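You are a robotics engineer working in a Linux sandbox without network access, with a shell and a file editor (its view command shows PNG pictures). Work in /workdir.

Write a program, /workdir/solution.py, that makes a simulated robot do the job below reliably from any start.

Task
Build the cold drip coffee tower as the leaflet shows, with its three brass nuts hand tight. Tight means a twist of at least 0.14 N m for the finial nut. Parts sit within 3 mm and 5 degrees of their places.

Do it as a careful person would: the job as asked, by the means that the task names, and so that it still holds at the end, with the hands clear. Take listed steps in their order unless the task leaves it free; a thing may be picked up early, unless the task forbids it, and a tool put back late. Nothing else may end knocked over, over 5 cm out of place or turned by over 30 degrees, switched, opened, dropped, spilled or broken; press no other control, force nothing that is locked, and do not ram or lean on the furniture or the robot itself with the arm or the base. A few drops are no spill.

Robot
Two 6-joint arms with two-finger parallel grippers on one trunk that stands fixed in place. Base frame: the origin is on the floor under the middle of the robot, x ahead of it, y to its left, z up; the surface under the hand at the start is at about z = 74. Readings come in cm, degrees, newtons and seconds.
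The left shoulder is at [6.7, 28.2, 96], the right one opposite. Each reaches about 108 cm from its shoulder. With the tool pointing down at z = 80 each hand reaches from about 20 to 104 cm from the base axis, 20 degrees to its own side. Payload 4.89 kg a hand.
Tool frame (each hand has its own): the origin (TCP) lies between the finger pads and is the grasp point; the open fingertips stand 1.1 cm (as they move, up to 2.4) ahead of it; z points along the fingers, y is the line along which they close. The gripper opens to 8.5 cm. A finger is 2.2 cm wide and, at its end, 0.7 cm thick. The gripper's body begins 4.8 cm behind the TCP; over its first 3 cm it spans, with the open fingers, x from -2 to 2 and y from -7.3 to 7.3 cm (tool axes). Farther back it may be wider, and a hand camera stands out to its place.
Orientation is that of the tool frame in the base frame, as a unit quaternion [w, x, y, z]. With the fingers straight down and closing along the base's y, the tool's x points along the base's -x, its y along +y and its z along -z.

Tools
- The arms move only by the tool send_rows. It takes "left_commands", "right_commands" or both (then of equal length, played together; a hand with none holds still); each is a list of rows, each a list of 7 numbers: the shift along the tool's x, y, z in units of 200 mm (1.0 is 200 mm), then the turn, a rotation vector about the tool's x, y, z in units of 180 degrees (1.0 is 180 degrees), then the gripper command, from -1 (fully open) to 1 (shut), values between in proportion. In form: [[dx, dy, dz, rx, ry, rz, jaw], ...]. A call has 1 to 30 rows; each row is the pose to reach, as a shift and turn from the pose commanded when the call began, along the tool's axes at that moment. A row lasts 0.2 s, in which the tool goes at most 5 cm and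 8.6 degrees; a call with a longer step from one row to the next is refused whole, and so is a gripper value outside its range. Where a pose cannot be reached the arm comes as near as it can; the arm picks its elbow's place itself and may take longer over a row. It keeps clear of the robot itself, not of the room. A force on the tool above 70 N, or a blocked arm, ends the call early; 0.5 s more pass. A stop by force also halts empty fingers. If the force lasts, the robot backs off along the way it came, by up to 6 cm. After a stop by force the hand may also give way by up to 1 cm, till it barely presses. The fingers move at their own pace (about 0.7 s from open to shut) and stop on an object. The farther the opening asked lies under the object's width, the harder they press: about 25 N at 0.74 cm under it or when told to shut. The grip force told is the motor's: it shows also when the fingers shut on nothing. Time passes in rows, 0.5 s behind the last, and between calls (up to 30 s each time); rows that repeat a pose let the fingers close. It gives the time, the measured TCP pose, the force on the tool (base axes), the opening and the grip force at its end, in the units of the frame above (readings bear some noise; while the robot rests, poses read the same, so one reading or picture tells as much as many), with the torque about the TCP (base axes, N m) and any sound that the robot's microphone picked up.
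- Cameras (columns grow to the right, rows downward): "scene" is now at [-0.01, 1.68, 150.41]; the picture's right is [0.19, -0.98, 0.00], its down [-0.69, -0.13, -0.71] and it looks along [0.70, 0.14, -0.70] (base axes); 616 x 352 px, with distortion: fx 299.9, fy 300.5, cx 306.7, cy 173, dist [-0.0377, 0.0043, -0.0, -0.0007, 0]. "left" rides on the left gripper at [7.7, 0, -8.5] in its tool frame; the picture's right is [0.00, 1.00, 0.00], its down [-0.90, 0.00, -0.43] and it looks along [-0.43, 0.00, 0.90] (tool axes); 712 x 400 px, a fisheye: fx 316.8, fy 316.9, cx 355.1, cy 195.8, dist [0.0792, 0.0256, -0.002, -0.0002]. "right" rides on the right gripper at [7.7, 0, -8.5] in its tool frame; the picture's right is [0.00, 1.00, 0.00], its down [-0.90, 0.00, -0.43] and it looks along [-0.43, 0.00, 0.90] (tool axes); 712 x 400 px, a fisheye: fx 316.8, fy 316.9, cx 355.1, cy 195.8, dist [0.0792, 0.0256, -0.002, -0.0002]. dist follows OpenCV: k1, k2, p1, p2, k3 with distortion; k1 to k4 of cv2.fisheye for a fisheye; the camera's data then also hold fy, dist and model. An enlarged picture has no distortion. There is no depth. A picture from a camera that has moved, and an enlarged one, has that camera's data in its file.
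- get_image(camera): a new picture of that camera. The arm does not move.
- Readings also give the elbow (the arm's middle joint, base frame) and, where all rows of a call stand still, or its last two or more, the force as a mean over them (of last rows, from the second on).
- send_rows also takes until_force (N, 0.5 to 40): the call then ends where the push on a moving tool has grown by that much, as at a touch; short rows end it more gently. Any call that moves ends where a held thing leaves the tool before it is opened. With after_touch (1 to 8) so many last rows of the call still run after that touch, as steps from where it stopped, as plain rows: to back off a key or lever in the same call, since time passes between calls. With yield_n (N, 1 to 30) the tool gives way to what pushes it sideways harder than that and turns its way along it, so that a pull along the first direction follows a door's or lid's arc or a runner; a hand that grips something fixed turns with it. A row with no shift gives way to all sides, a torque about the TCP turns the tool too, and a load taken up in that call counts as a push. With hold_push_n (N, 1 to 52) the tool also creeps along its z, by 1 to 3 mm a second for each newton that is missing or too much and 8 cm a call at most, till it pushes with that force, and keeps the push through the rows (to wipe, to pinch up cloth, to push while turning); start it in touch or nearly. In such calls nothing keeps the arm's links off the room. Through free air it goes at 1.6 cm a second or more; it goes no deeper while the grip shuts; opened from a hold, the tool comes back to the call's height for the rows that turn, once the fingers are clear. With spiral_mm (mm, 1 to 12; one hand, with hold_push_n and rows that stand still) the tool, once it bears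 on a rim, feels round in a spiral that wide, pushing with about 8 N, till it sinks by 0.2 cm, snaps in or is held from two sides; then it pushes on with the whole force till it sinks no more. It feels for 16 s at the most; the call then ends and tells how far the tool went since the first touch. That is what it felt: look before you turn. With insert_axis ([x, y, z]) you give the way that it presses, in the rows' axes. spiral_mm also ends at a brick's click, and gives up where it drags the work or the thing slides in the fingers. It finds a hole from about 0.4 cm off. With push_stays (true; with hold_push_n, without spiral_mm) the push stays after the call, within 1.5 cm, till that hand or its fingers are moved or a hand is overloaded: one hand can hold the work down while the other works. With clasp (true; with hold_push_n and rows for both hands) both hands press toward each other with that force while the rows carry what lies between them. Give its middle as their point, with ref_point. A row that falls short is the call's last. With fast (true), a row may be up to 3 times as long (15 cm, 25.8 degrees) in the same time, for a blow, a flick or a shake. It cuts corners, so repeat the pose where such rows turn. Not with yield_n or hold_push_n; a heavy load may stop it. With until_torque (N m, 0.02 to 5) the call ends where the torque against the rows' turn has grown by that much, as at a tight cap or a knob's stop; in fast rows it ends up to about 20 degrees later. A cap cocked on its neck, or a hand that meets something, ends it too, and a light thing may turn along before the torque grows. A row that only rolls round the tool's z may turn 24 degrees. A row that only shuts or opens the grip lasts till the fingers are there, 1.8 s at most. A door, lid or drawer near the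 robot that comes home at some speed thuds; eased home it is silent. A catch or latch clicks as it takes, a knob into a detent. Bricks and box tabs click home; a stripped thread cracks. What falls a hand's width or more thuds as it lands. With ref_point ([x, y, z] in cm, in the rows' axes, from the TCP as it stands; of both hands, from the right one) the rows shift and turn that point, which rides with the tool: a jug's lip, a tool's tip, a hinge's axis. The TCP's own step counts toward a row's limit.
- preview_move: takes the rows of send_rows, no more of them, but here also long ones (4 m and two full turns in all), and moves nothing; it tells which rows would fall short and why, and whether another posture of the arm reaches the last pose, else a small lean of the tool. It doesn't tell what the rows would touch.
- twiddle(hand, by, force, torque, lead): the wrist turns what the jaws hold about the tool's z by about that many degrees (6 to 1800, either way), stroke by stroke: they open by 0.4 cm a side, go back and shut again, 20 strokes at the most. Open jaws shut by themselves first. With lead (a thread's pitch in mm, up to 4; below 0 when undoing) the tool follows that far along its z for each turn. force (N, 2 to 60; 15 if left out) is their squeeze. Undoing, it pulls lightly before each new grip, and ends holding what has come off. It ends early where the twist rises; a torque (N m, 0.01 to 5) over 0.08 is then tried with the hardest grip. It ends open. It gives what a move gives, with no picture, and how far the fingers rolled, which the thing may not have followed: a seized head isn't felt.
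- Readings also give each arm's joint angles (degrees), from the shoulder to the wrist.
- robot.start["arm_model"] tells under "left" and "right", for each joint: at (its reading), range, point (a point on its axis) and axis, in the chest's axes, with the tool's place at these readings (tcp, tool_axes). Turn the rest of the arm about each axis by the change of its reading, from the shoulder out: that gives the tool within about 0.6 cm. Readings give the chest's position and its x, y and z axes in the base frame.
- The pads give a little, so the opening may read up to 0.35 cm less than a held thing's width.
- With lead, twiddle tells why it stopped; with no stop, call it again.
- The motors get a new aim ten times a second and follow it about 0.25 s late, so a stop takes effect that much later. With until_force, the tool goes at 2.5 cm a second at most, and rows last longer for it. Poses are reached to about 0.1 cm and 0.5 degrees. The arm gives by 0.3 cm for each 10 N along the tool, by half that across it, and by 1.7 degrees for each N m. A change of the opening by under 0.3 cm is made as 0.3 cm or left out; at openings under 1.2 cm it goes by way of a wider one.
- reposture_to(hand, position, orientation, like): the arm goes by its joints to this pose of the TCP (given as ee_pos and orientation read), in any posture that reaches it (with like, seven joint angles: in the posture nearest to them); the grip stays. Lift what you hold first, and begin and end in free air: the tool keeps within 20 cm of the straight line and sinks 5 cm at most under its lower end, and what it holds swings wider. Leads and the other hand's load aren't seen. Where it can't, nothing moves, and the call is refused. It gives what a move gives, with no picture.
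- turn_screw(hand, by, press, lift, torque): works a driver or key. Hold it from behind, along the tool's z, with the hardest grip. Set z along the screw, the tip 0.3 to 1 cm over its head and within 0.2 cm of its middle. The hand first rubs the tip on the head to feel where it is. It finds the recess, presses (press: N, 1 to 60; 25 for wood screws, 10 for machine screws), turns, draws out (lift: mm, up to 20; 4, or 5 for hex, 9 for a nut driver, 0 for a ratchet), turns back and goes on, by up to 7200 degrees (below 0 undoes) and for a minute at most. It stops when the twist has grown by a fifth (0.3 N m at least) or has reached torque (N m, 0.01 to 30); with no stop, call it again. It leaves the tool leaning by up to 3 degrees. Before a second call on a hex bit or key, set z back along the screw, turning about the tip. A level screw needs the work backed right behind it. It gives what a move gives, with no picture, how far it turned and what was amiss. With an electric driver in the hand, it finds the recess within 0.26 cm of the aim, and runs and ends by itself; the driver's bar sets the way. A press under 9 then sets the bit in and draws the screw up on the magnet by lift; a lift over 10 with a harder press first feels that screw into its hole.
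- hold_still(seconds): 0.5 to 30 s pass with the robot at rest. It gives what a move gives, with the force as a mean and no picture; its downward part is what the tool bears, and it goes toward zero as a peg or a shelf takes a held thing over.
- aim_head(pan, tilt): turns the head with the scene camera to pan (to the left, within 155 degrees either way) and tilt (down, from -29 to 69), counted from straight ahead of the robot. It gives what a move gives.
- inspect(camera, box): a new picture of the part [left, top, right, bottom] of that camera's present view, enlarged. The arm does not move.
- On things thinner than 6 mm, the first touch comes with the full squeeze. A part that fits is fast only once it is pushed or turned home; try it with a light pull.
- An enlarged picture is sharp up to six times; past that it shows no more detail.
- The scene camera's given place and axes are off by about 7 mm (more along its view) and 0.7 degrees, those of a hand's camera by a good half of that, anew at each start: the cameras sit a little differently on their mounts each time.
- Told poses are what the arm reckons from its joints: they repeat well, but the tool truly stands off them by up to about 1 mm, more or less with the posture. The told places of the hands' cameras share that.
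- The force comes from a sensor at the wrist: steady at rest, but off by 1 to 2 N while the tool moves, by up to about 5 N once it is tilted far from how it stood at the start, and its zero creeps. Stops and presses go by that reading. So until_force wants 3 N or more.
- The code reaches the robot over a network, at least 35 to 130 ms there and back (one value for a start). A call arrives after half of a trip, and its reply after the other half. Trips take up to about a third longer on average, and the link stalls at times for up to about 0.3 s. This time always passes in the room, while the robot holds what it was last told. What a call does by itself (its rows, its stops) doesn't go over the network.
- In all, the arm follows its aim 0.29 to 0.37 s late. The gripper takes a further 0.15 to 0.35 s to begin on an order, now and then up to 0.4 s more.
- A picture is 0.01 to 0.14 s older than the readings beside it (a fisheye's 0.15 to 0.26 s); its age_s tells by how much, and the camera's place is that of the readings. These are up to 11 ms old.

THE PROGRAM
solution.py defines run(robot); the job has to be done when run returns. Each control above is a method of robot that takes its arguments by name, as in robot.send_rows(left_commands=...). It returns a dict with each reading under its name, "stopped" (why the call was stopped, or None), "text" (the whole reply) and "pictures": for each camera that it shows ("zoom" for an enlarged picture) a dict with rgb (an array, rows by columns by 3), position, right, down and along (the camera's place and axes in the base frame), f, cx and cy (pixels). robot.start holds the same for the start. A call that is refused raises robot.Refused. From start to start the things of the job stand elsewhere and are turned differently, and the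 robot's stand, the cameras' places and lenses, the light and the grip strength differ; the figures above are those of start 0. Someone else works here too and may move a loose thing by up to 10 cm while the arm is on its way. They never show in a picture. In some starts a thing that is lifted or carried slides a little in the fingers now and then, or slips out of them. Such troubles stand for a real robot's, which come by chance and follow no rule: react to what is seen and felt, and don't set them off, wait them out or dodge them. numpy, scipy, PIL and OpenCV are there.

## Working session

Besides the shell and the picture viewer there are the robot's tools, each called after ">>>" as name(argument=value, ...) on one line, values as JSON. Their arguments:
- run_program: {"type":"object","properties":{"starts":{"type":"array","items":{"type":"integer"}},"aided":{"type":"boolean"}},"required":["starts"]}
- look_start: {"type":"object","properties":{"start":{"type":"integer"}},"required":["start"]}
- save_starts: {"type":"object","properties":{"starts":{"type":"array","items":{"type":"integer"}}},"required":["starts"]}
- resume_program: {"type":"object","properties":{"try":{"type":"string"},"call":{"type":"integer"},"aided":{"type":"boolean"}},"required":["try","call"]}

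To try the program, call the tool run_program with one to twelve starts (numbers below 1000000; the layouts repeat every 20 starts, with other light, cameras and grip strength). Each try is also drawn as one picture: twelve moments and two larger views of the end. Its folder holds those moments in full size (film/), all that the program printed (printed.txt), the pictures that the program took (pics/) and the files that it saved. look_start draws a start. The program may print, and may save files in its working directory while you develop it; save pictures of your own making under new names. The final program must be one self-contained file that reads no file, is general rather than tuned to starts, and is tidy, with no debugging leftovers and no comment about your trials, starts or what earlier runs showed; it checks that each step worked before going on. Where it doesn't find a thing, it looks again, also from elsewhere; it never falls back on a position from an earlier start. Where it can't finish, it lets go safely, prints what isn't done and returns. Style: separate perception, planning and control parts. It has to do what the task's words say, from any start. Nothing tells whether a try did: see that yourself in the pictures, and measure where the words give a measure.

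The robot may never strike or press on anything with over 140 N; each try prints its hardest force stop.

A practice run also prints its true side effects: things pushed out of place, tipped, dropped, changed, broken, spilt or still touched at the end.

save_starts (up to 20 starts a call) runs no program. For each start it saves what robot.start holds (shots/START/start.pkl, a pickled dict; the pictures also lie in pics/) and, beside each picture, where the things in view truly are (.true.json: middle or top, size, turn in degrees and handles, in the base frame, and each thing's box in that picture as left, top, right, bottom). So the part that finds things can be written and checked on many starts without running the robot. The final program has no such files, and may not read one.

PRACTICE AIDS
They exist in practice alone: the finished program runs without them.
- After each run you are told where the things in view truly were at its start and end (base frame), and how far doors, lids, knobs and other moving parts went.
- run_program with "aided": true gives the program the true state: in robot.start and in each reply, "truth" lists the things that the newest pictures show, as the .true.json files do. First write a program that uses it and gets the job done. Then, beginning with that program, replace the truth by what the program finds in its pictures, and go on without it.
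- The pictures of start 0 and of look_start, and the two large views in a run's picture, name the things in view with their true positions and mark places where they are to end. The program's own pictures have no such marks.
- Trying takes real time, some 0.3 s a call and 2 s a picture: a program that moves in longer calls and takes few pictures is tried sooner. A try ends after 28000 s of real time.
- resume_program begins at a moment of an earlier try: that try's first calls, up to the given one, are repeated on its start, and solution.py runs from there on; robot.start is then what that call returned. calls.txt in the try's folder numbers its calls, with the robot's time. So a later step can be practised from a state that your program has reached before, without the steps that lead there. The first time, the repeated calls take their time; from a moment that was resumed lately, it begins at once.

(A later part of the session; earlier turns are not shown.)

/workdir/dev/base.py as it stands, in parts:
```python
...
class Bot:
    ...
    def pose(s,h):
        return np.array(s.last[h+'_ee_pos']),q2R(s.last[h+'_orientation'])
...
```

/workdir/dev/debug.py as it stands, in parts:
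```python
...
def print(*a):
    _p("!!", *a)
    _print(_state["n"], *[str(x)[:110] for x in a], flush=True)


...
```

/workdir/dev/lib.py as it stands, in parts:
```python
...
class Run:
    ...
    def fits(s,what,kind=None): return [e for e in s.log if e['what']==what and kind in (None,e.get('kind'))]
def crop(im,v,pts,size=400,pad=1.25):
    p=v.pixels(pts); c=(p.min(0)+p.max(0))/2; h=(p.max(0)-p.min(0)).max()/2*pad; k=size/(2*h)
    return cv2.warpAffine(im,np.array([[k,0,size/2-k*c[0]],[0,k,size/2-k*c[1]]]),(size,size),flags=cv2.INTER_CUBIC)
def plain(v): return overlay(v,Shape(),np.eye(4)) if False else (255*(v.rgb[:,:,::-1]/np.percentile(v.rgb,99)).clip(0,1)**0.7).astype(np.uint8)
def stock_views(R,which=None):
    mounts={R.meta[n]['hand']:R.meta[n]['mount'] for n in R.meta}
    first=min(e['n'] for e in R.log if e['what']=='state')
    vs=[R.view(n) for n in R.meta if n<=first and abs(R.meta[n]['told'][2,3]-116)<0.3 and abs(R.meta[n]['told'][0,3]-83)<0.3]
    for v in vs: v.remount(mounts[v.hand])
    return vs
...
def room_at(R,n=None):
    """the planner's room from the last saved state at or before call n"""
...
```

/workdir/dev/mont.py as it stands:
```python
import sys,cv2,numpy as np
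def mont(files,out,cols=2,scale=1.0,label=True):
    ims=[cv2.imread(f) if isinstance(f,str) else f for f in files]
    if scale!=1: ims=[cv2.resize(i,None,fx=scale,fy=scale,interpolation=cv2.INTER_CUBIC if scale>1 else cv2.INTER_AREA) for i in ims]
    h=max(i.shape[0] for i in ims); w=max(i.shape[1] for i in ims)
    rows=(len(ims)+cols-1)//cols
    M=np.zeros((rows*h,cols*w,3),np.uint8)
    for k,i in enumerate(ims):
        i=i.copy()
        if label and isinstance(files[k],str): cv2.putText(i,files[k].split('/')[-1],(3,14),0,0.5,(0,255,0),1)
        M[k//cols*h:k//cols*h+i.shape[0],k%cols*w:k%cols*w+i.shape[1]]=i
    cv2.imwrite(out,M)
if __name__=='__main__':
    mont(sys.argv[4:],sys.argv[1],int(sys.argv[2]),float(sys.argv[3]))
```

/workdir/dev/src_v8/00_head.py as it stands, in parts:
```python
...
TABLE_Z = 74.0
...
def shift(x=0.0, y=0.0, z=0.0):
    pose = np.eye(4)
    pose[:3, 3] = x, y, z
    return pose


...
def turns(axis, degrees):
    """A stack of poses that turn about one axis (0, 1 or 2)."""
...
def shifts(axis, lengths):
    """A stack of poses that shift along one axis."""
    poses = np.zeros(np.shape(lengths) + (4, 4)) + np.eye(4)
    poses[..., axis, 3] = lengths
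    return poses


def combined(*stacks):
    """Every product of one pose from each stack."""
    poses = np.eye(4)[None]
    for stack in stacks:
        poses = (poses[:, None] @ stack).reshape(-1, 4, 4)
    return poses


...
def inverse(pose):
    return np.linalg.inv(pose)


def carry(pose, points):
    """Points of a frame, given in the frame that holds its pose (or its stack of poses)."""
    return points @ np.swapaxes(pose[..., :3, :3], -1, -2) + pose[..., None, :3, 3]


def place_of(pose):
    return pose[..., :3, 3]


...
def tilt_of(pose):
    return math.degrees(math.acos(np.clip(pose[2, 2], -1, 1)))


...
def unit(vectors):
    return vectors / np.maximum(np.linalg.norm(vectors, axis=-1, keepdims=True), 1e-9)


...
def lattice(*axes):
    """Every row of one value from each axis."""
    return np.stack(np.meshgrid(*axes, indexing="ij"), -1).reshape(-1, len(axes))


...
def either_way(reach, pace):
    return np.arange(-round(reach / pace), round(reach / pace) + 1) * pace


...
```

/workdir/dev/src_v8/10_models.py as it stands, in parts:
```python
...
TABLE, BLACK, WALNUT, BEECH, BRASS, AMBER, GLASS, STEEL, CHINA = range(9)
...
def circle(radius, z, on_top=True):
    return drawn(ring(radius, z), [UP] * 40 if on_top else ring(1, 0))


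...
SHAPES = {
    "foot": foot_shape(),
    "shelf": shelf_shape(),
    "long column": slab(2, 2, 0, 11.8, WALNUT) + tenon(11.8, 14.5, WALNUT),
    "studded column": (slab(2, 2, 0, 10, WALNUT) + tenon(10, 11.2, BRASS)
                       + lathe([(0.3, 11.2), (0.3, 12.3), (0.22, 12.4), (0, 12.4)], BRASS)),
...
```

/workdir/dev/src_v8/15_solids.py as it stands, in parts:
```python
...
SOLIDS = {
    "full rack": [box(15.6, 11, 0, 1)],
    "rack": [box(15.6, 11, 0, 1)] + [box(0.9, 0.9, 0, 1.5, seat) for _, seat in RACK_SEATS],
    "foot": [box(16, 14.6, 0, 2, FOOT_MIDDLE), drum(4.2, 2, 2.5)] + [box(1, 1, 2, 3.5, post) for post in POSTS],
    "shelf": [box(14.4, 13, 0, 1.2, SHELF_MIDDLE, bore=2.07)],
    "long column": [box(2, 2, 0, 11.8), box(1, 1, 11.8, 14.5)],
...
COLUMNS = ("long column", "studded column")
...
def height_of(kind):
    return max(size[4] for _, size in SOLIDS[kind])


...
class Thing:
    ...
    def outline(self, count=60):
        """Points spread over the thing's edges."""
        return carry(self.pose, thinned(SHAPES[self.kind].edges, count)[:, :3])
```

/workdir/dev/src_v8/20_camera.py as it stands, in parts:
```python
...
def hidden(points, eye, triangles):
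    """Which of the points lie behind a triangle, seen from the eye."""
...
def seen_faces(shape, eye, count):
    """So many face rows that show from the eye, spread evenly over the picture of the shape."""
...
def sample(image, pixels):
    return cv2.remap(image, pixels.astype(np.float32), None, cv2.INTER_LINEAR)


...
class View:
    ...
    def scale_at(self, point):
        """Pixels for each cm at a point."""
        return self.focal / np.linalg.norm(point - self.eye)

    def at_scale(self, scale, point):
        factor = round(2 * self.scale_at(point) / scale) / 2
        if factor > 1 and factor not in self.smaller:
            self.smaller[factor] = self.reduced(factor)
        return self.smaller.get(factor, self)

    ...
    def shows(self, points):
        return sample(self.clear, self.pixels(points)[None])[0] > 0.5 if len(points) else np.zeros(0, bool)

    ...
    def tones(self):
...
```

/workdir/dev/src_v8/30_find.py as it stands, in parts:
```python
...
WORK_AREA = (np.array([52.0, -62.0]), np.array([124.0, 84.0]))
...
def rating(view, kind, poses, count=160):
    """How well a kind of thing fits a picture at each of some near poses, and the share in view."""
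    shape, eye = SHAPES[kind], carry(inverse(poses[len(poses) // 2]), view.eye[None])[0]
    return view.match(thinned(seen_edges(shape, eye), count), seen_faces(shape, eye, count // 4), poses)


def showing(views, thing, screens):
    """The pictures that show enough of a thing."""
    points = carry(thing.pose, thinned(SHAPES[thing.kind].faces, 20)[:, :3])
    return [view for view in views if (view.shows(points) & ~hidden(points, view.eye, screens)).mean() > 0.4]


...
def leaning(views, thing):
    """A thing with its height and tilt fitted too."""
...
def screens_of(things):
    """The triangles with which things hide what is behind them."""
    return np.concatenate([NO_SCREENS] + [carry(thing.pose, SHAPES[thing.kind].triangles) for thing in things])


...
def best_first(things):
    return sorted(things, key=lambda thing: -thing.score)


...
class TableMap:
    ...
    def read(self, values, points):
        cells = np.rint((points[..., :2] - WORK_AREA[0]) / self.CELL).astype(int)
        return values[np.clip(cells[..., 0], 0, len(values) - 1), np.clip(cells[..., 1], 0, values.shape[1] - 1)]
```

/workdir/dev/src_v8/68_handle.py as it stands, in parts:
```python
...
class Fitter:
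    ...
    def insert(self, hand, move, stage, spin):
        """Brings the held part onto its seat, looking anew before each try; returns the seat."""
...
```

```bash
cd /workdir; cat dev/src/15_solids.py; sed -n 76,316p dev/src/50_grasp.py
```

```text
def box(width, depth, low, high, at=np.eye(4), bore=-99.0):
    """A solid: its frame, its half sizes, its corner radius, its heights and the radius of its bore."""
    return at, (width / 2, depth / 2, 0.0, low, high, bore)


def drum(radius, low, high, bore=-99.0):
    return np.eye(4), (0.0, 0.0, radius, low, high, bore)


SOLIDS = {
    "full rack": [box(15.6, 11, 0, 1)],
    "rack": [box(15.6, 11, 0, 1)] + [box(0.9, 0.9, 0, 1.5, seat) for _, seat in RACK_SEATS],
    "foot": [box(16, 14.6, 0, 2, FOOT_MIDDLE), drum(4.2, 2, 2.5)] + [box(1, 1, 2, 3.5, post) for post in POSTS],
    "shelf": [box(14.4, 13, 0, 1.2, SHELF_MIDDLE, bore=2.07)],
    "long column": [box(2, 2, 0, 11.8), box(1, 1, 11.8, 14.5)],
    "studded column": [box(2, 2, 0, 10), box(1, 1, 10, 11.2), drum(0.3, 11.2, 12.4)],
    "carafe": [drum(3.8, 0, 3.8), drum(3.3, 3.8, 5), drum(2.6, 5, 8)],
    "funnel": [drum(2.7, 0, 2)],
    "filter holder": [drum(3, 0, 1.9), drum(3, 1.9, 3.1, bore=2.65)],
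    "filter disc": [drum(2.57, 0, 0.4), drum(0.6, 0.4, 2.2)],
    "barrel": [drum(2.6, 0, 5.8)],
    "spreader": [drum(2.7, 0, 1.7)],
    "nut": [drum(1.1, 0, 2.6)],
    "valve": [drum(2.5, 0, 1.8), drum(2.25, 1.8, 3.4)],
    "water glass": [drum(2.95, 0, 9)],
    "lid": [drum(2.95, 0, 1.4), drum(0.8, 1.4, 2.8)],
}
COLUMNS = ("long column", "studded column")
ANGULAR = ("foot", "shelf", "rack", "full rack", *COLUMNS)
FLAT_TOPS = {"foot": 2.0, "shelf": 1.2, "rack": 1.0}
# The parts that are taller than wide lie on their side when they fall. The flat ones turn over, or rest on two rims.
TALL = (*COLUMNS, "nut", "barrel", "water glass", "carafe")
TUMBLED_TILTS = {**dict.fromkeys(TALL, (90,)), "water glass": (90, 180), "funnel": (180,), "spreader": (180,),
                 "filter holder": (55, 90, 180), "valve": (67, 99, 180), "filter disc": (137,), "lid": (148,)}


def height_of(kind):
    return max(size[4] for _, size in SOLIDS[kind])


def radius_of(kind):
    return max(math.hypot(size[0], size[1]) + size[2] + apart(at, np.eye(4)) for at, size in SOLIDS[kind])


def lowest_point(kind, pose):
    points = carry(pose, SHAPES[kind].edges[:, :3])
    return points[points[:, 2].argmin()]


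def tilted(kind, tilt):
    """The pose of a part that rests at a tilt, with its middle above the origin."""
    pose = turn(y=tilt) @ shift(z=-height_of(kind) / 2)
    return shift(z=-lowest_point(kind, pose)[2]) @ pose


def landing(kind, pose):
    """Where a part ends that is let go in a pose: one that stands tipped on its rim falls upright."""
    if not 10 < tilt_of(pose) < 80:
        return pose
    return shift(*(lowest_point(kind, pose) - (radius_of(kind) + 0.2) * unit(pose[:3, 2] * (1, 1, 0))))


@dataclass(eq=False)
class Thing:
    kind: str
    pose: np.ndarray
    score: float = 1.0
    built_in: bool = False
    tight: bool = False
    leans: bool = False

    @property
    def middle(self):
        return place_of(self.pose @ shift(z=height_of(self.kind) / 2))

    @property
    def lying(self):
        return tilt_of(self.pose) > 45

    @property
    def footing(self):
        """The upright pose under its middle, on whatever bears it."""
        return shift(*self.middle[:2], lowest_point(self.kind, self.pose)[2])

    @property
    def shows_its_yaw(self):
        return 45 < tilt_of(self.pose) < 170 or self.kind in ANGULAR

    def yaws(self, notch):
        """The turns about the vertical, so far apart, that make a difference to it."""
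        return turns(2, np.arange(0, 360, notch if self.shows_its_yaw else 360))

    def nudged(self, xs, ys, yaws):
        """Its poses once it is shifted on the level and turned about its middle."""
        middle = shift(*self.middle)
        return shifts(0, xs) @ shifts(1, ys) @ middle @ turns(2, yaws) @ inverse(middle) @ self.pose

    def gaps(self, points, level=False):
        """How far points lie outside the thing, or outside its footprint if level."""
        if level and self.lying:
            return self.gaps(points * (1, 1, 0) + self.middle * UP)
        gaps = np.full(points.shape[:-1], np.inf)
        local = carry(inverse(self.pose), points)
        for at, (half_x, half_y, radius, low, high, bore) in SOLIDS[self.kind]:
            x, y, z = np.moveaxis(carry(inverse(at), local), -1, 0)
            x, y = np.abs(x) - half_x, np.abs(y) - half_y
            side = np.hypot(np.maximum(x, 0), np.maximum(y, 0)) + np.minimum(np.maximum(x, y), 0) - radius
            if not level:
                side = np.maximum(side, bore - np.hypot(local[..., 0], local[..., 1]))
                end = np.maximum(low - z, z - high)
                side = np.hypot(np.maximum(side, 0), np.maximum(end, 0)) + np.minimum(np.maximum(side, end), 0)
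            gaps = np.minimum(gaps, side)
        return gaps

    def outline(self, count=60):
        """Points spread over the thing's edges."""
        return carry(self.pose, thinned(SHAPES[self.kind].edges, count)[:, :3])
def lying_pinch(kind, pitch, along, low=0.15):
    """A grasp on a part that has tumbled: the fingertips go past its axis, but stay so high over the table."""
    width, sine, cosine = LYING_GRIPS[kind][0], abs(math.sin(math.radians(pitch))), math.cos(math.radians(pitch))
    past = min(1.1, (width / 2 - low - 1.1 * abs(cosine)) / max(sine, 0.1))
    return Grasp(shift(z=along) @ pointing_down(0, pitch) @ shift(z=past - finger_reach(width)), width, pitch, 7.0)


def cramped_grasps(thing):
    """Grasps for a part that lies close to other things: anywhere along it, and with the fingers barely open."""
    if not thing.lying:
        return []
    _, _, first, last = LYING_GRIPS[thing.kind]
    alongs = np.linspace(first, last, 1 + math.ceil((last - first) / 2.5))
    lows = (0.15, 1.2) if thing.kind in COLUMNS else (0.15,)
    pitches = [pitch for pitch in (25, 45, 65, 90, 115, 135, 155, 180) if -15 < tilt_of(thing.pose) - pitch < STEEPEST]
    return [replace(lying_pinch(thing.kind, side * pitch, along, low), spare=0.6)
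            for along, low, pitch, side in itertools.product(alongs, lows, pitches, (1, -1))]


def grasps_of(thing, pitches=(-180, 180)):
    kind = thing.kind
    if thing.lying:
        grasps = [lying_pinch(kind, side * pitch, LYING_GRIPS[kind][1]) for pitch in LYING_PITCHES for side in (1, -1)
                  if -15 < tilt_of(thing.pose) - pitch < STEEPEST]
    elif kind == "shelf":
        # One finger goes into the bore and the other outside an edge.
        grasps = [pinch(turn(z=yaw) @ shift(y=(edge + 1.75) / 2) @ turn(z=flip), edge - 1.75, 0.14, pitch, 8)
                  for yaw, edge in ((0, 8.05), (90, 7.2), (180, 4.95), (270, 7.2))
                  for flip in (0, 180) for pitch in (0, 10, -10, 20, -20)]
    else:
        width, low, steepest = GRIPS[kind]
        grasps = [pinch(np.eye(4), width, low, pitch, height_of(kind)) for pitch in PITCHES if abs(pitch) <= steepest]
    return [grasp for grasp in grasps if pitches[0] <= grasp.pitch <= pitches[1]]


def spins_of(kind):
    return turns(2, np.arange(0, 360, 360 if kind == "shelf" else 90 if kind in ANGULAR else 10))


def first_lift(kind):
    """How far a thing has to go straight up: columns stand on pegs."""
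    return 2.5 if kind in COLUMNS else 1.2


def hover_height(kind, depth=0.0):
    """How high over its seat a part is looked at, with the fingers clear of it afterwards."""
    low = GRIPS[kind][1] if kind in GRIPS else 0
    return max(depth + 4.0, height_of(kind) - low + 1.5)


def pick_efforts(room, hand, thing, grasp, spins):
    tools = thing.pose @ spins @ grasp.tool
    way_in = tools[:, None] @ shifts(2, -grasp.back_off * np.array([0, 0.12, 0.3, 0.6, 1]))
    lifted = shift(z=first_lift(thing.kind)) @ tools[:, None]
    askew = 20 * np.abs(tools[:, 2, 1])
    return askew + room.effort(hand, np.concatenate([way_in, lifted], 1), grasp.gape, target=thing)


def place_efforts(room, way, seats, hover):
    tools = seats @ way.grasp.tool
    way_in = shifts(2, hover * np.array([0, 0.15, 0.4, 0.7, 1])) @ tools[:, None]
    askew = 20 * np.abs(tools[:, 2, 1])
    return askew + room.imagined([way.thing]).effort(way.hand, way_in, way.grasp.width + RELEASE_OPENING)


def ways_to_pick(room, thing, grasps):
    """For each hand and grasp that can take a thing, the best spin. The seat is left open."""
    spins = spins_of(thing.kind)
    for grasp, hand in itertools.product(grasps, HANDS):
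        costs = pick_efforts(room, hand, thing, grasp, spins)
        if np.isfinite(costs.min()):
            awkward = abs(grasp.pitch) / 7 + 3 * (grasp.pitch > 30) + 10 * (SPARE_OPENING - grasp.spare)
            yield Move(thing, hand, grasp, spins[costs.argmin()], None, costs.min() + awkward)


def ways_to_snatch(room, nut):
    """For each hand, a way to get a nut out of an awkward place: from any side, however it lies.

    The nut then counts as upright in the fingers, so it is put down with the tool plumb, any way up.
    """
    grasp = replace(pinch(np.eye(4), 2.95, 0.15, 0, 0), slack=0.95)
    tools = np.array([pinch(np.eye(4), grasp.width, low, pitch, 0).tool
                      for low in (0.15, 0.45) for pitch in (0, 30, -30, 45, -45, -60, -70, -78)])
    spins = inverse(nut.pose) @ nut.footing @ combined(spins_of("nut"), tools) @ inverse(grasp.tool)
    for hand in HANDS:
        costs = pick_efforts(room, hand, nut, grasp, spins)
        if np.isfinite(costs.min()):
            yield Move(nut, hand, grasp, spins[costs.argmin()], None, costs.min())


def can_pick(room, thing, pitches=(-180, 180)):
    return next(ways_to_pick(room, thing, grasps_of(thing, pitches)), None) is not None


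def can_carry(room, move, hover):
    """Whether a free way leads from where a thing is taken or held to over its seat."""
    load = carry(inverse(move.grasp.tool), Thing(move.thing.kind, np.eye(4)).outline(80))
    lifted = shift(z=first_lift(move.thing.kind)) @ move.taking
    return room.imagined([move.thing]).route(move.hand, way_out(move, lifted), move.over_seat(hover),
                                             move.grasp.width, load) is not None


def way_out(move, lifted):
    """A nut may lie under a shelf, and has to come out the way that the fingers went in."""
    return lifted @ shift(z=-move.grasp.back_off * np.hypot(*lifted[:2, 2]) * (move.thing.kind == "nut"))


def cheapest(room, moves, hover):
    """The cheapest of some moves that can be carried through, or None."""
    moves = sorted((move for move in moves if np.isfinite(move.cost)), key=lambda move: move.cost)
    return next((move for move in moves[:4] if can_carry(room, move, hover)), None)


def completed(room, way, seat, hover):
    """A way to pick, with the best spin for setting the thing on a seat."""
    seats = seat @ spins_of(way.thing.kind)
    costs = way.cost + place_efforts(room, way, seats, hover)
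    return replace(way, seat=seats[costs.argmin()], cost=costs.min())


def fitting_move(room, thing, seat, hover):
    """A move into the tower, with the tool so upright that its camera sees the seat."""
    ways = ways_to_pick(room, thing, grasps_of(thing, (-15, 30)))
    return cheapest(room, (completed(room, way, seat, hover) for way in ways), hover)


def tightening_hand(room, nut):
    """The hand that is best placed to turn a nut on its stud, with its wrist going round."""
    def effort(hand):
        tool = nut.pose @ NUT_GRASP.tool
        tools = tool @ turns(2, room.arms[hand].angles(tool)[5] + either_way(140, 20))
        return room.effort(hand, np.array([tools, shift(z=4) @ tools]), NUT_GRASP.width + RELEASE_OPENING, nut).sum()

    hand = min(HANDS, key=effort)
    if np.isinf(effort(hand)):
        raise Mishap("no arm can turn the nut")
    return hand


def free_seats(room, thing, tilt, keep_off):
    """Poses in which a thing may be set on bare table at a tilt, the handiest first."""
    table, radius, rest = room.table, radius_of(thing.kind), tilted(thing.kind, tilt)
    yaws, places = Thing(thing.kind, rest).yaws(45), table.points[::6, ::6].reshape(-1, 3)
    seats = combined(shifts(0, places[:, 0]) @ shifts(1, places[:, 1]) @ shift(z=TABLE_Z), yaws) @ rest
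    axes = carry(seats, np.linspace(0, height_of(thing.kind), 5 if tilt else 1)[:, None] * UP)
    gaps = np.minimum(table.read(table.inside, axes) - 3, table.read(table.from_clutter, axes))
    for other in room.things:
        if other is not thing:
            gaps = np.minimum(gaps, other.gaps(axes, level=True) - (3 if other.kind == "foot" else 0))
    for pose in keep_off:
        gaps = np.minimum(gaps, np.linalg.norm(axes - place_of(pose), axis=-1) - radius_of("foot"))
    gaps, middles = gaps.min(1) - radius, axes.mean(1)
    reach = np.array([np.linalg.norm((middles - place_of(arm.base))[:, :2], axis=1) for arm in room.arms.values()])
    costs = (np.maximum(7 - gaps, 0) + 0.15 * np.linalg.norm(middles - place_of(thing.pose), axis=1)
             + np.maximum(reach.min(0) - 84, 0) + 0.15 * np.maximum(reach.max(0) - 88, 0))
    costs[(gaps < 1.5) | (axes[..., 0].max(1) + radius > 97)] = np.inf
    for _ in range(30 * len(yaws)):
        if np.isfinite(costs.min()):
            yield seats[costs.argmin()]
            costs[alike(seats, seats[costs.argmin()], 4)] = np.inf


def is_handy(room, thing):
    return can_pick(room, thing, (0, 0))


def can_be_raised(room, thing):
    """Whether a thing stands, or lies so that the leaning tool can turn it upright or most of the way."""
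    return any(can_pick(room, thing, (pitch, pitch)) for pitch in (0, -45, 120))


def halfway_tilts(kind):
    """The tilts at which a tumbled part may be set down when it can't be stood up at once; the best first."""
    return ((90,) if kind in TALL else (46, 70)) + (180,) * (180 in TUMBLED_TILTS[kind])


def setting_down(room, ways, useful, keep_off=(), tilt=0):
    """One of some ways to pick a thing, completed by a free spot where useful(room, thing) holds; or None."""
    ways = [way for way in ways if abs(abs(way.grasp.pitch) - tilt) < STEEPEST][:10]
    if not ways:
        return None
    thing = ways[0].thing
    hover = hover_height(thing.kind)
    for seat in free_seats(room, thing, tilt, keep_off):
        move = cheapest(room, (completed(room, way, seat, hover) for way in ways), hover)
        if move:
            parked = Thing(thing.kind, landing(thing.kind, move.seat))
            if useful(room.imagined([thing], [parked]), parked):
                return move
    return None


def best_ways(room, thing, grasps):
    return sorted(ways_to_pick(room, thing, grasps), key=lambda way: way.cost)


def parking_move(room, thing, useful=is_handy, keep_off=()):
    """A move to a free spot where useful(room, thing) holds afterwards, or None.

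    A tumbled part that can't be stood up at once is first turned part of the way, or laid where there is room.
    """
    move = setting_down(room, best_ways(room, thing, grasps_of(thing, (-60, 60))), useful, keep_off)
    if move is None and thing.lying:
        ways = best_ways(room, thing, grasps_of(thing) + cramped_grasps(thing))
        move = first_of(setting_down(room, ways, can_be_raised, keep_off, tilt) for tilt in halfway_tilts(thing.kind))
    if move is None and thing.kind == "nut":
        move = setting_down(room, list(ways_to_snatch(room, thing)), is_handy, keep_off)
    return move


def shedding_move(room, move):
    """The move under way, changed so that it ends on a free spot of the table."""
    kind = move.thing.kind
    tilts = (0, *halfway_tilts(kind)) if kind in TUMBLED_TILTS else (0,)
    shed = first_of(setting_down(room, [move], can_pick, tilt=tilt) for tilt in tilts)
    if shed is None:
        raise Mishap(f"there is no free spot for the {kind}")
    return shed


def barring(room, way):
    """The loose parts that keep the arm from picking in this way."""
    others = [part for part in room.loose_parts() if part is not way.thing]
    return [part for part in others if np.isinf(
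        pick_efforts(room.imagined(others, [part]), way.hand, way.thing, way.grasp, way.spin[None])[0])]


def freeing_move(room, thing, useful=is_handy, keep_off=()):
    """A move that parks a thing or, where the arm can't get at it, one of the parts in the way."""
    move = parking_move(room, thing, useful, keep_off)
    if move:
        return move
    bare = room.imagined([part for part in room.loose_parts() if part is not thing])
    ways = ways_to_pick(bare, thing, grasps_of(thing) + cramped_grasps(thing))
    for way in sorted(ways, key=lambda way: len(barring(room, way)) + 0.1 * way.cost)[:24]:
        for part in barring(room, way):
            move = parking_move(room, part, lambda then, parked: is_handy(then, parked)
                                and parked not in barring(then, way), keep_off)
            if move:
                return move
    return None
```

```bash
cd /workdir; cat dev/restray.py; cat dev/src/00_head.py | sed -n 20,156p; grep -h "slipped out" runs/0[2-4]*/debug.txt | sort | uniq -c; ls -d runs/0[2-4]* | wc -l
```

```text
"""replays the recorded searches: restray.py PART(0/1) [run_start ...]"""
exec(open('/workdir/dev/lib.py').read())
np.set_printoptions(precision=2)
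jobs=[]
for d in sorted(glob.glob('/workdir/runs/0[2-9]*')):
    name=d.split('/')[-1]
    if sys.argv[2:] and not any(name.startswith(a) for a in sys.argv[2:]): continue
    if name<'023' or name.startswith('029_start33'): continue
    try: R=Run(int(name[:3]),int(name.split('start')[1]))
    except Exception: continue
    jobs+=[(name,R,e) for e in R.fits('strayed')]
for name,R,e in jobs[int(sys.argv[1])::2]:
    room,st=room_at(R,e['ns'][0]) if R.fits('state') else room_at(Run(29,37),122); known=[Thing(k,p,1,b) for k,p,b,me in e['things']]; t0=time.time()
    r=strayed([R.view(n) for n in e['ns']],e['kind'],known,room.table,e.get('area',WORK_AREA),e.get('perches',[]))
    print(name,e['ns'][0],e['kind'],f'{time.time()-t0:.0f}s',*[f"{t.middle} t{tilt_of(t.pose):.0f}{'~'*t.leans} {t.score:.2f} |" for t in r[:3]],flush=True)
# Geometry
# ======================================================================================

HANDS = ("left", "right")
TABLE_Z = 74.0
UP = np.array([0.0, 0.0, 1.0])


def shift(x=0.0, y=0.0, z=0.0):
    pose = np.eye(4)
    pose[:3, 3] = x, y, z
    return pose


def turn(x=0.0, y=0.0, z=0.0):
    """The pose that turns by this rotation vector."""
    pose = np.eye(4)
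    pose[:3, :3] = cv2.Rodrigues(np.radians([x, y, z]))[0]
    return pose


def turns(axis, degrees):
    """A stack of poses that turn about one axis (0, 1 or 2)."""
    angles = np.radians(degrees)
    poses = np.zeros(np.shape(angles) + (4, 4)) + np.eye(4)
    i, j = (axis + 1) % 3, (axis + 2) % 3
    poses[..., i, i] = poses[..., j, j] = np.cos(angles)
    poses[..., j, i], poses[..., i, j] = np.sin(angles), -np.sin(angles)
    return poses


def shifts(axis, lengths):
    """A stack of poses that shift along one axis."""
    poses = np.zeros(np.shape(lengths) + (4, 4)) + np.eye(4)
    poses[..., axis, 3] = lengths
    return poses


def combined(*stacks):
    """Every product of one pose from each stack."""
    poses = np.eye(4)[None]
    for stack in stacks:
        poses = (poses[:, None] @ stack).reshape(-1, 4, 4)
    return poses


def step(values):
    """The pose made of three shifts and a rotation vector."""
    return shift(*values[:3]) @ turn(*values[3:])


def step_values(pose):
    return np.r_[pose[:3, 3], Rotation.from_matrix(pose[:3, :3]).as_rotvec(degrees=True)]


def between(a, b, share):
    return a @ step(share * step_values(inverse(a) @ b))


def inverse(pose):
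    return np.linalg.inv(pose)


def carry(pose, points):
    """Points of a frame, given in the frame that holds its pose (or its stack of poses)."""
    return points @ np.swapaxes(pose[..., :3, :3], -1, -2) + pose[..., None, :3, 3]


def place_of(pose):
    return pose[..., :3, 3]


def yaw_of(pose):
    return math.degrees(math.atan2(pose[1, 0], pose[0, 0]))


def tilt_of(pose):
    return math.degrees(math.acos(np.clip(pose[2, 2], -1, 1)))


def angle_between(a, b):
    return float(np.linalg.norm(step_values(inverse(a) @ b)[3:]))


def level(pose):
    """The upright pose at the same place and yaw."""
    return shift(*place_of(pose)) @ turn(z=yaw_of(pose))


def apart(a, b):
    """The level distance between two poses."""
    return float(np.linalg.norm(a[:2, 3] - b[:2, 3]))


def unit(vectors):
    return vectors / np.maximum(np.linalg.norm(vectors, axis=-1, keepdims=True), 1e-9)


def thinned(rows, count):
    return rows[np.linspace(0, len(rows) - 1, min(count, len(rows))).astype(int)]


def first_of(options):
    """The first of some options that isn't None."""
    return next(filter(None, options), None)


def lattice(*axes):
    """Every row of one value from each axis."""
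    return np.stack(np.meshgrid(*axes, indexing="ij"), -1).reshape(-1, len(axes))


def from_to(first, last):
    return np.linspace(first, last, abs(last - first) + 1).round().astype(int)


def either_way(reach, pace):
    return np.arange(-round(reach / pace), round(reach / pace) + 1) * pace


def pointing_down(yaw=0.0, pitch=0.0):
    """Tool turn: fingers down, leaning by pitch toward the heading yaw, camera behind them."""
    return turn(z=yaw) @ turn(y=180 - pitch)


class Mishap(Exception):
    """The job can't go on."""


class Setback(Exception):
    """A step didn't go as planned, but may be planned anew once the thing concerned is found."""

    def __init__(self, what, thing=None):
        super().__init__(what)
        self.thing = thing


      1 !! Setback: the carafe slipped out of the fingers
      2 !! Setback: the filter holder slipped out of the fingers
      1 !! Setback: the lid slipped out of the fingers
      3 !! Setback: the long column slipped out of the fingers
      8 !! Setback: the nut slipped out of the fingers
      5 !! Setback: the shelf slipped out of the fingers
      2 !! Setback: the spreader slipped out of the fingers
      3 !! Setback: the studded column slipped out of the fingers
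78
```

```bash
cd /workdir; cat > /tmp/rod.py <<'E'
exec(open('/workdir/dev/lib.py').read())
np.set_printoptions(precision=2)
from scipy.ndimage import gaussian_filter, map_coordinates

def past_things(view, things):
    open_view = view.clear.copy()
    for thing in things:
        hull = cv2.convexHull(view.pixels(thing.outline(300)).astype(np.int32))
        cv2.fillConvexPoly(open_view, hull, 0)
        cv2.polylines(open_view, [hull], True, 0, round(view.scale_at(place_of(thing.pose))))
    return open_view

def strange_walnut(views, known, area, pace=0.5):
    axes = [np.arange(*ends, pace) for ends in (*zip(*area), (TABLE_Z + pace, TABLE_Z + 14))]
    points = lattice(*axes).reshape(len(axes[0]), -1, 3)
    yes, no = 0, 0
    for view in views:
        pixels, likeness = view.pixels(points), view.likeness
        walnut = likeness[WALNUT] > np.maximum(np.maximum(likeness[BEECH], likeness[BLACK]), 60)
        walnut = sample(walnut.astype(np.float32), pixels)
        clear = sample(past_things(view, [t for t in known if t.kind not in ("rack", "foot") and (height_of(t.kind) > 4 or t.kind in ("shelf", "lid"))]), pixels)
        yes, no = yes + clear * walnut, no + clear * (1 - walnut)
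    return points.reshape(-1, 3), np.clip(yes - 2 * no - 1, 0, 3).reshape([len(a) for a in axes])

def rods(views, kind, known, area, pace=0.5):
    points, wood = strange_walnut(views, known, area, pace)
    wood = gaussian_filter(wood, 1.0)
    length = SOLIDS[kind][0][1][4]
    middles = points[np.argsort(-wood.ravel())[:400]]
    aims = combined(turns(2, np.arange(0, 360, 6)), turns(1, np.arange(6, 91, 6)))
    along = np.linspace(0.5, length - 0.5, 8) - length / 2
    p = middles[:, None, None] + aims[:, None, :3, 2] * along[:, None]
    fill = map_coordinates(wood, np.moveaxis((p - points[0]) / pace, -1, 0), order=1).mean(-1)
    i, j = np.unravel_index(fill.argmax(), fill.shape)
    return shift(*middles[i]) @ aims[j], fill.max(), length

def rolled(views, kind, axis, length):
    found = []
    x, y, z, a, b = lattice(*[either_way(0.6, 0.3)] * 2, either_way(1.5, 0.5), *[either_way(4, 4)] * 2).T
    near = axis @ shifts(0, x) @ shifts(1, y) @ shifts(2, z) @ turns(0, a) @ turns(1, b)
    for roll in combined(turns(1, np.array([0, 180])), turns(2, np.arange(0, 90, 15))):
        poses = near @ roll @ shift(z=-length / 2)
        scores = sum(rating(view.at_scale(6, place_of(axis)), kind, poses, 80)[0] for view in views)
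        found.append(Thing(kind, poses[scores.argmax()], scores.max() / len(views), leans=True))
    return best_first(leaning(views, thing) for thing in best_first(found)[:3])

for d in sorted(glob.glob('/workdir/runs/0[2-9]*')):
    name=d.split('/')[-1]
    if sys.argv[1:] and not any(name.startswith(a) for a in sys.argv[1:]): continue
    if name<'023' or name.startswith('029_start33'): continue
    try: R=Run(int(name[:3]),int(name.split('start')[1]))
    except Exception: continue
    for e in [e for e in R.fits('strayed') if e['kind'] in COLUMNS][:3]:
        known=[Thing(k,p,1,b) for k,p,b,me in e['things']]; t0=time.time(); views=[R.view(n) for n in e['ns']]
        axis,fill,length=rods(views,e['kind'],known,e.get('area',WORK_AREA)); t1=time.time()
        g=Thing(e['kind'],axis@shift(z=-length/2)); some=showing(views,g,screens_of(known))
        r=rolled(some,e['kind'],axis,length) if some else []
        print(name,e['ns'],e['kind'],f'{t1-t0:.1f}+{time.time()-t1:.1f}s',place_of(axis),f'tilt {tilt_of(axis):.0f} fill {fill:.2f}',*[f"{t.middle} t{tilt_of(t.pose):.0f} roll {math.degrees(math.atan2(t.pose[2,1],t.pose[2,0]))%90:.0f} {t.score:.2f} |" for t in r[:3]],flush=True)
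        print('     was',[f"{Thing(e['kind'],p).middle} t{tilt_of(p):.0f}" for p in e['poses'][:2]])
E
python /tmp/rod.py
```

```text
024_start24 [146, 150, 153] long column 0.6+0.5s [82.18  0.67 74.5 ] tilt 90 fill 1.00 [83.44  3.48 73.74] t90 roll 8 0.31 | [83.31  3.58 73.91] t90 roll 89 0.30 | [82.55  0.93 73.73] t90 roll 82 0.29 |
     was ['[83.27  3.85 75.04] t90', '[83.27  3.85 75.04] t90']
024_start24 [198, 202, 205] long column 0.4+0.4s [77.95 63.46 74.5 ] tilt 90 fill 1.78 [78.31 64.43 75.03] t90 roll 88 0.84 | [78.33 64.43 75.02] t90 roll 0 0.83 | [78.34 61.73 75.01] t90 roll 90 0.64 |
     was ['[78.33 64.43 75.02] t90', '[78.33 64.43 75.02] t90']
033_start37 [150, 154, 158] long column 0.4+0.3s [ 72.25 -22.68  74.5 ] tilt 90 fill 0.16 [ 69.99 -24.44  74.89] t86 roll 30 0.00 | [ 73.14 -22.52  75.01] t94 roll 45 0.00 | [ 70.42 -24.19  74.41] t94 roll 60 0.00 |
     was ['[ 88.49 -27.73  81.92] t9', '[ 88.28 -27.4   82.83] t18']
033_start37 [188, 192, 195] long column 0.3+0.4s [ 73.74 -25.39  74.5 ] tilt 90 fill 1.68 [ 73.76 -25.93  75.01] t90 roll 1 0.68 | [ 73.76 -25.93  75.01] t90 roll 0 0.68 | [ 73.79 -25.9   75.23] t91 roll 61 0.57 |
     was ['[ 73.76 -25.93  75.01] t90', '[ 73.76 -25.93  75.01] t90']
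033_start37 [209, 213, 217] long column 0.4+0.4s [ 74.65 -22.17  74.5 ] tilt 90 fill 0.42 [ 73.7  -22.69  74.73] t92 roll 0 0.45 | [ 73.7  -22.79  74.69] t91 roll 2 0.44 | [ 73.98 -23.48  75.16] t90 roll 70 0.17 |
     was ['[ 73.63 -22.83  74.7 ] t87', '[ 73.68 -22.84  74.75] t88']
037_start47 [136, 140, 143] long column 0.4+0.5s [ 84.28 -23.93  80.  ] tilt 6 fill 0.57 [ 84.19 -23.78  79.5 ] t177 roll 62 0.39 | [ 83.99 -23.66  82.21] t3 roll 4 0.22 | [ 84.94 -23.76  79.68] t172 roll 24 0.14 |
     was ['[ 83.91 -23.47  82.25] t0', '[ 83.91 -23.47  82.25] t0']
037_start48 [177, 181, 184] long column 0.4+0.4s [ 80.08 -22.75  80.  ] tilt 6 fill 0.99 [ 79.98 -23.02  78.52] t180 roll 79 0.53 | [ 79.98 -23.01  81.23] t0 roll 87 0.39 | [ 79.73 -23.15  78.17] t179 roll 68 0.21 |
     was ['[ 79.94 -22.95  81.25] t0', '[ 79.94 -22.95  81.25] t0']
040_start66 [309, 313, 316] studded column 0.4+0.5s [79.18 -9.47 79.5 ] tilt 6 fill 0.70 [79.96 -9.26 80.05] t0 roll 56 0.33 | [79.93 -9.24 77.68] t180 roll 47 0.28 | [79.61 -9.42 77.61] t176 roll 12 0.19 |
     was ['[71.99  2.81 96.39] t8', '[72.53  2.27 97.19] t0']
040_start66 [309, 313, 316, 344, 348, 351] studded column 0.6+0.9s [79.18 -9.47 79.5 ] tilt 6 fill 1.01 [79.88 -9.34 80.16] t0 roll 40 0.28 | [79.9  -9.3  77.74] t180 roll 85 0.28 | [79.91 -9.27 77.73] t180 roll 83 0.27 |
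     was ['[79.92 -9.27 80.2 ] t0', '[79.92 -9.27 80.2 ] t0']
042_start67 [312, 316, 319] studded column 0.4+0.2s [71.   -0.68 74.5 ] tilt 90 fill 1.14 [70.66 -1.3  74.36] t95 roll 23 0.18 | [72.12 -1.85 74.19] t87 roll 64 0.15 | [67.99 -0.17 73.24] t94 roll 87 0.11 |
     was ['[ 72.64 -18.84  75.  ] t90', '[ 72.23 -19.17  75.21] t93']
042_start67 [329, 333, 337] studded column 0.4+0.4s [ 76.11 -21.49  79.  ] tilt 18 fill 0.42 [ 75.1  -21.08  77.52] t168 roll 83 0.19 | [ 74.82 -21.31  76.78] t169 roll 59 0.18 | [ 74.88 -21.39  76.32] t168 roll 65 0.17 |
     was ['[ 72.51 -18.75  75.  ] t90', '[ 72.55 -18.79  75.39] t97']
042_start67 [347, 351, 355] studded column 0.5+0.5s [ 75.61 -20.96  79.  ] tilt 18 fill 0.39 [ 74.34 -20.49  78.16] t174 roll 13 0.21 | [ 73.88 -20.54  76.69] t164 roll 60 0.20 | [ 74.05 -20.72  76.89] t165 roll 62 0.19 |
     was ['[ 72.51 -18.86  75.  ] t90', '[ 72.54 -18.82  75.34] t97']
042_start69 [390, 394, 397] studded column 0.4+0.3s [70.15  2.   74.5 ] tilt 90 fill 0.35 [69.98  1.85 74.99] t93 roll 12 0.17 | [72.3   1.13 75.1 ] t87 roll 78 0.16 | [67.62  2.27 74.34] t92 roll 5 0.15 |
     was ['[79.52  7.48 90.  ] t90']
042_start69 [390, 394, 397, 409, 413, 416] studded column 0.5+0.6s [78.15 -8.   75.5 ] tilt 72 fill 0.24 [78.54 -7.97 76.05] t76 roll 89 0.07 | [78.75 -7.88 75.77] t76 roll 15 0.06 | [78.84 -8.26 75.33] t76 roll 74 0.06 |
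     was ['[79.42  7.58 90.  ] t90', '[78.9   7.96 89.49] t81']
042_start69 [426, 430, 433] studded column 0.5+0.3s [ 78.24 -10.37  74.5 ] tilt 90 fill 0.26 [ 78.93 -10.68  74.58] t86 roll 0 0.10 | [ 78.76 -13.07  74.42] t94 roll 0 0.09 | [78.93 -9.18 75.18] t86 roll 75 0.09 |
     was ['[71.52 32.81 75.  ] t90', '[69.12 10.75 80.26] t94']
```

```bash
cd /workdir; cat > /tmp/v69.py <<'E'
import sys; sys.path.insert(0,'/workdir/dev')
from lib import *
rows=[]
for (run,st),c,ns in (((42,69),[79.7,-9.5,77.4],(390,394,397,409,413)),((42,67),[72.6,-18.8,75.6],(312,316,319,329,333))):
    R=Run(run,st); a=[];b=[]
    pts=np.array(c)+9*np.array([[1,1,.5],[-1,-1,-.5],[1,-1,.5],[-1,1,-.5]])
    for n in ns:
        v=R.view(n); L=v.likeness
        a.append(crop(plain(v),v,pts,260,1.0)); b.append(crop(np.dstack([L[BLACK],L[BEECH],L[WALNUT]]),v,pts,260,1.0))
        p=v.pixels(np.array([c]))[0].round().astype(int); print(n,v.tones[p[1]-2:p[1]+3,p[0]-2:p[0]+3].mean((0,1)),[int(L[m][p[1],p[0]]) for m in (WALNUT,BEECH,BLACK,AMBER)])
    rows+=[np.hstack(a),np.hstack(b)]
cv2.imwrite('/tmp/a.png',np.vstack(rows))
E
python /tmp/v69.py
```

```text
390 [-1.357  0.37  -0.357] [6, 3, 0, 10]
394 [-1.667  0.476 -0.531] [0, 1, 0, 1]
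397 [-1.165  0.27  -0.216] [92, 5, 0, 31]
409 [-1.243  0.331 -0.325] [5, 7, 0, 16]
413 [-1.171  0.291 -0.213] [139, 2, 0, 16]
312 [-1.072  0.22  -0.166] [223, 8, 0, 43]
316 [-1.068  0.237 -0.181] [162, 8, 0, 55]
319 [-1.176  0.35  -0.298] [16, 3, 0, 27]
329 [-1.022  0.227 -0.151] [254, 5, 0, 39]
333 [-1.292  0.31  -0.242] [68, 3, 0, 12]
```

View /tmp/a.png

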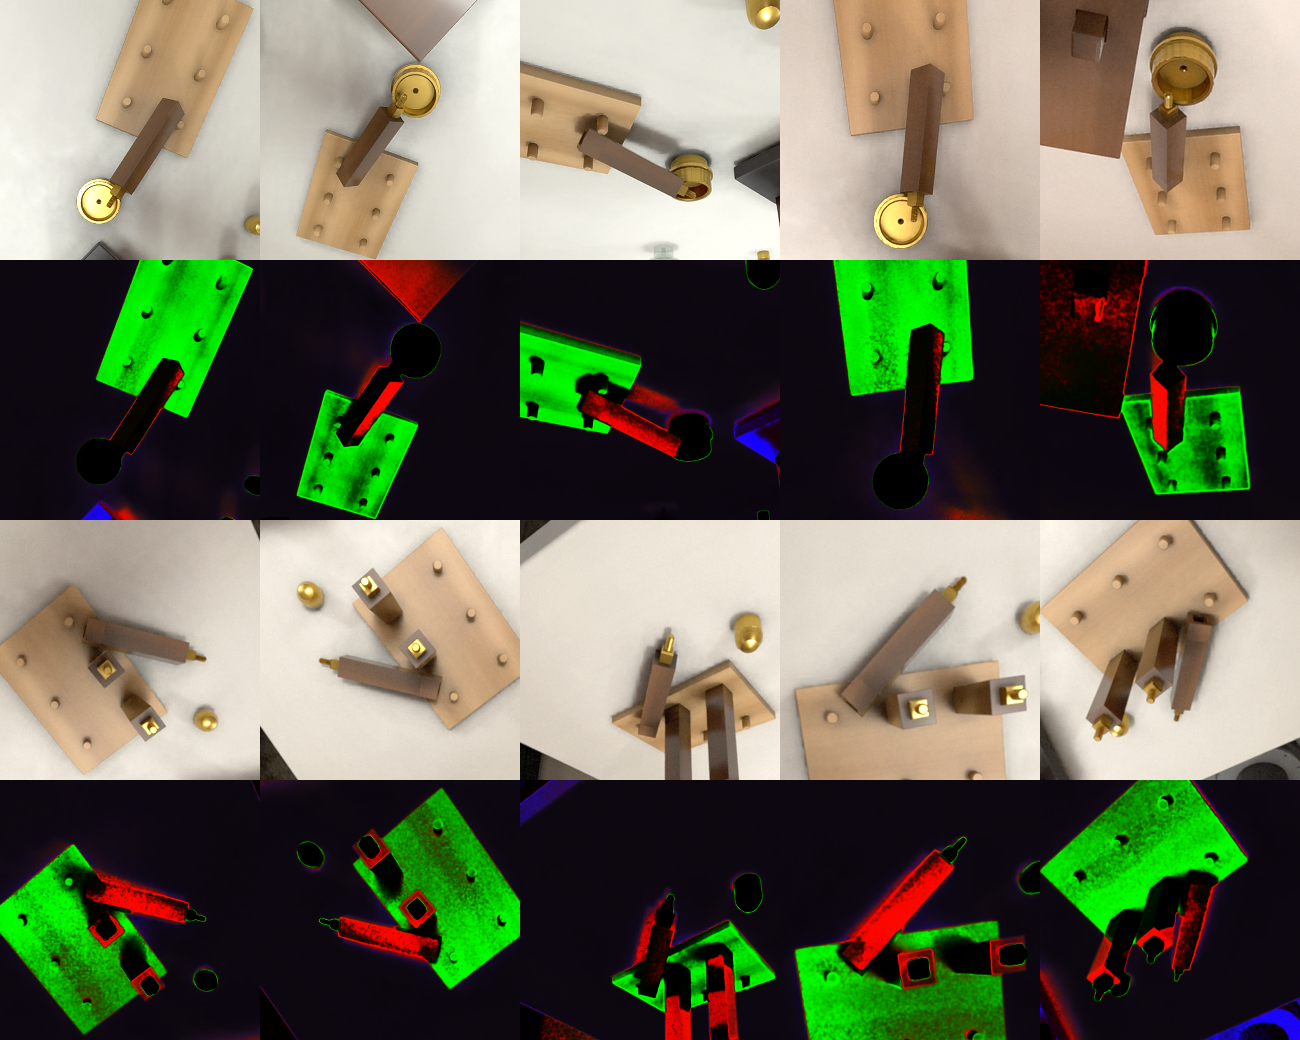

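```bash
cd /workdir; cat > /tmp/tones.py <<'E'
exec(open('/workdir/dev/lib.py').read())
import random
random.seed(1)
out={WALNUT:[],BEECH:[],BRASS:[],AMBER:[]}
for d in sorted(glob.glob('/workdir/runs/0[34]*'))[::2]:
    name=d.split('/')[-1]
    try: R=Run(int(name[:3]),int(name.split('start')[1]))
    except Exception: continue
    try: room,st=room_at(R,R.fits('state')[0]['n'])
    except Exception: continue
    try: vs=stock_views(R)
    except Exception: continue
    scr=screens_of(room.things)
    for v in vs[:6]:
        for t in room.things:
            if t.kind not in COLUMNS+('shelf','rack','barrel','valve','nut'): continue
            f=seen_faces(SHAPES[t.kind],carry(inverse(t.pose),v.eye[None])[0],24)
            p=carry(t.pose,f[:,:3]); ok=v.shows(p)
            if not ok.any(): continue
            ok&=~hidden(p+0.1*unit(v.eye-p),v.eye,scr)
            tn=sample(v.tones,v.pixels(p)[None])[0]
            for m in out:
                out[m]+=[np.r_[x,t.kind in COLUMNS] for x in tn[ok&(f[:,6]==m)]]
pickle.dump(out,open('/tmp/tones.pkl','wb'))
im=np.zeros((600,1200,3),np.uint8)
for m,c in ((BEECH,(0,255,0)),(BRASS,(0,255,255)),(AMBER,(255,128,0)),(WALNUT,(0,0,255))):
    a=np.array(out[m]); print(m,len(a),a.mean(0))
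    for l,r,b,col in a[np.random.permutation(len(a))[:2500]]:
        cc=(255,255,255) if m==WALNUT and col else c
        cv2.circle(im,(int(60+r*700),int(50-b*400)),1,cc,-1); cv2.circle(im,(int(660+(r-b)*300),int(50-l*200)),1,cc,-1)
for k in np.arange(0,1.4,0.2):
    cv2.putText(im,f'{k:.1f}',(int(50+k*700),20),0,0.4,(200,200,200)); cv2.putText(im,f'{-k:.1f}',(5,int(55+k*400)),0,0.4,(200,200,200))
for k in np.arange(0,2.8,0.4):
    cv2.putText(im,f'{k:.1f}',(int(650+k*300),20),0,0.4,(200,200,200)); cv2.putText(im,f'{-k:.1f}',(615,int(55+k*200)),0,0.4,(200,200,200))
cv2.imwrite('/tmp/a.png',im)
E
time python /tmp/tones.py
```

```text
3 659 [-0.672  0.227 -0.299  0.   ]
4 5130 [-0.608  0.241 -0.75   0.156]
5 977 [-0.626  0.242 -0.225  0.   ]
2 7419 [-1.145  0.255 -0.258  0.684]
real	0m6.455s
user	0m11.392s
sys	0m0.183s
```

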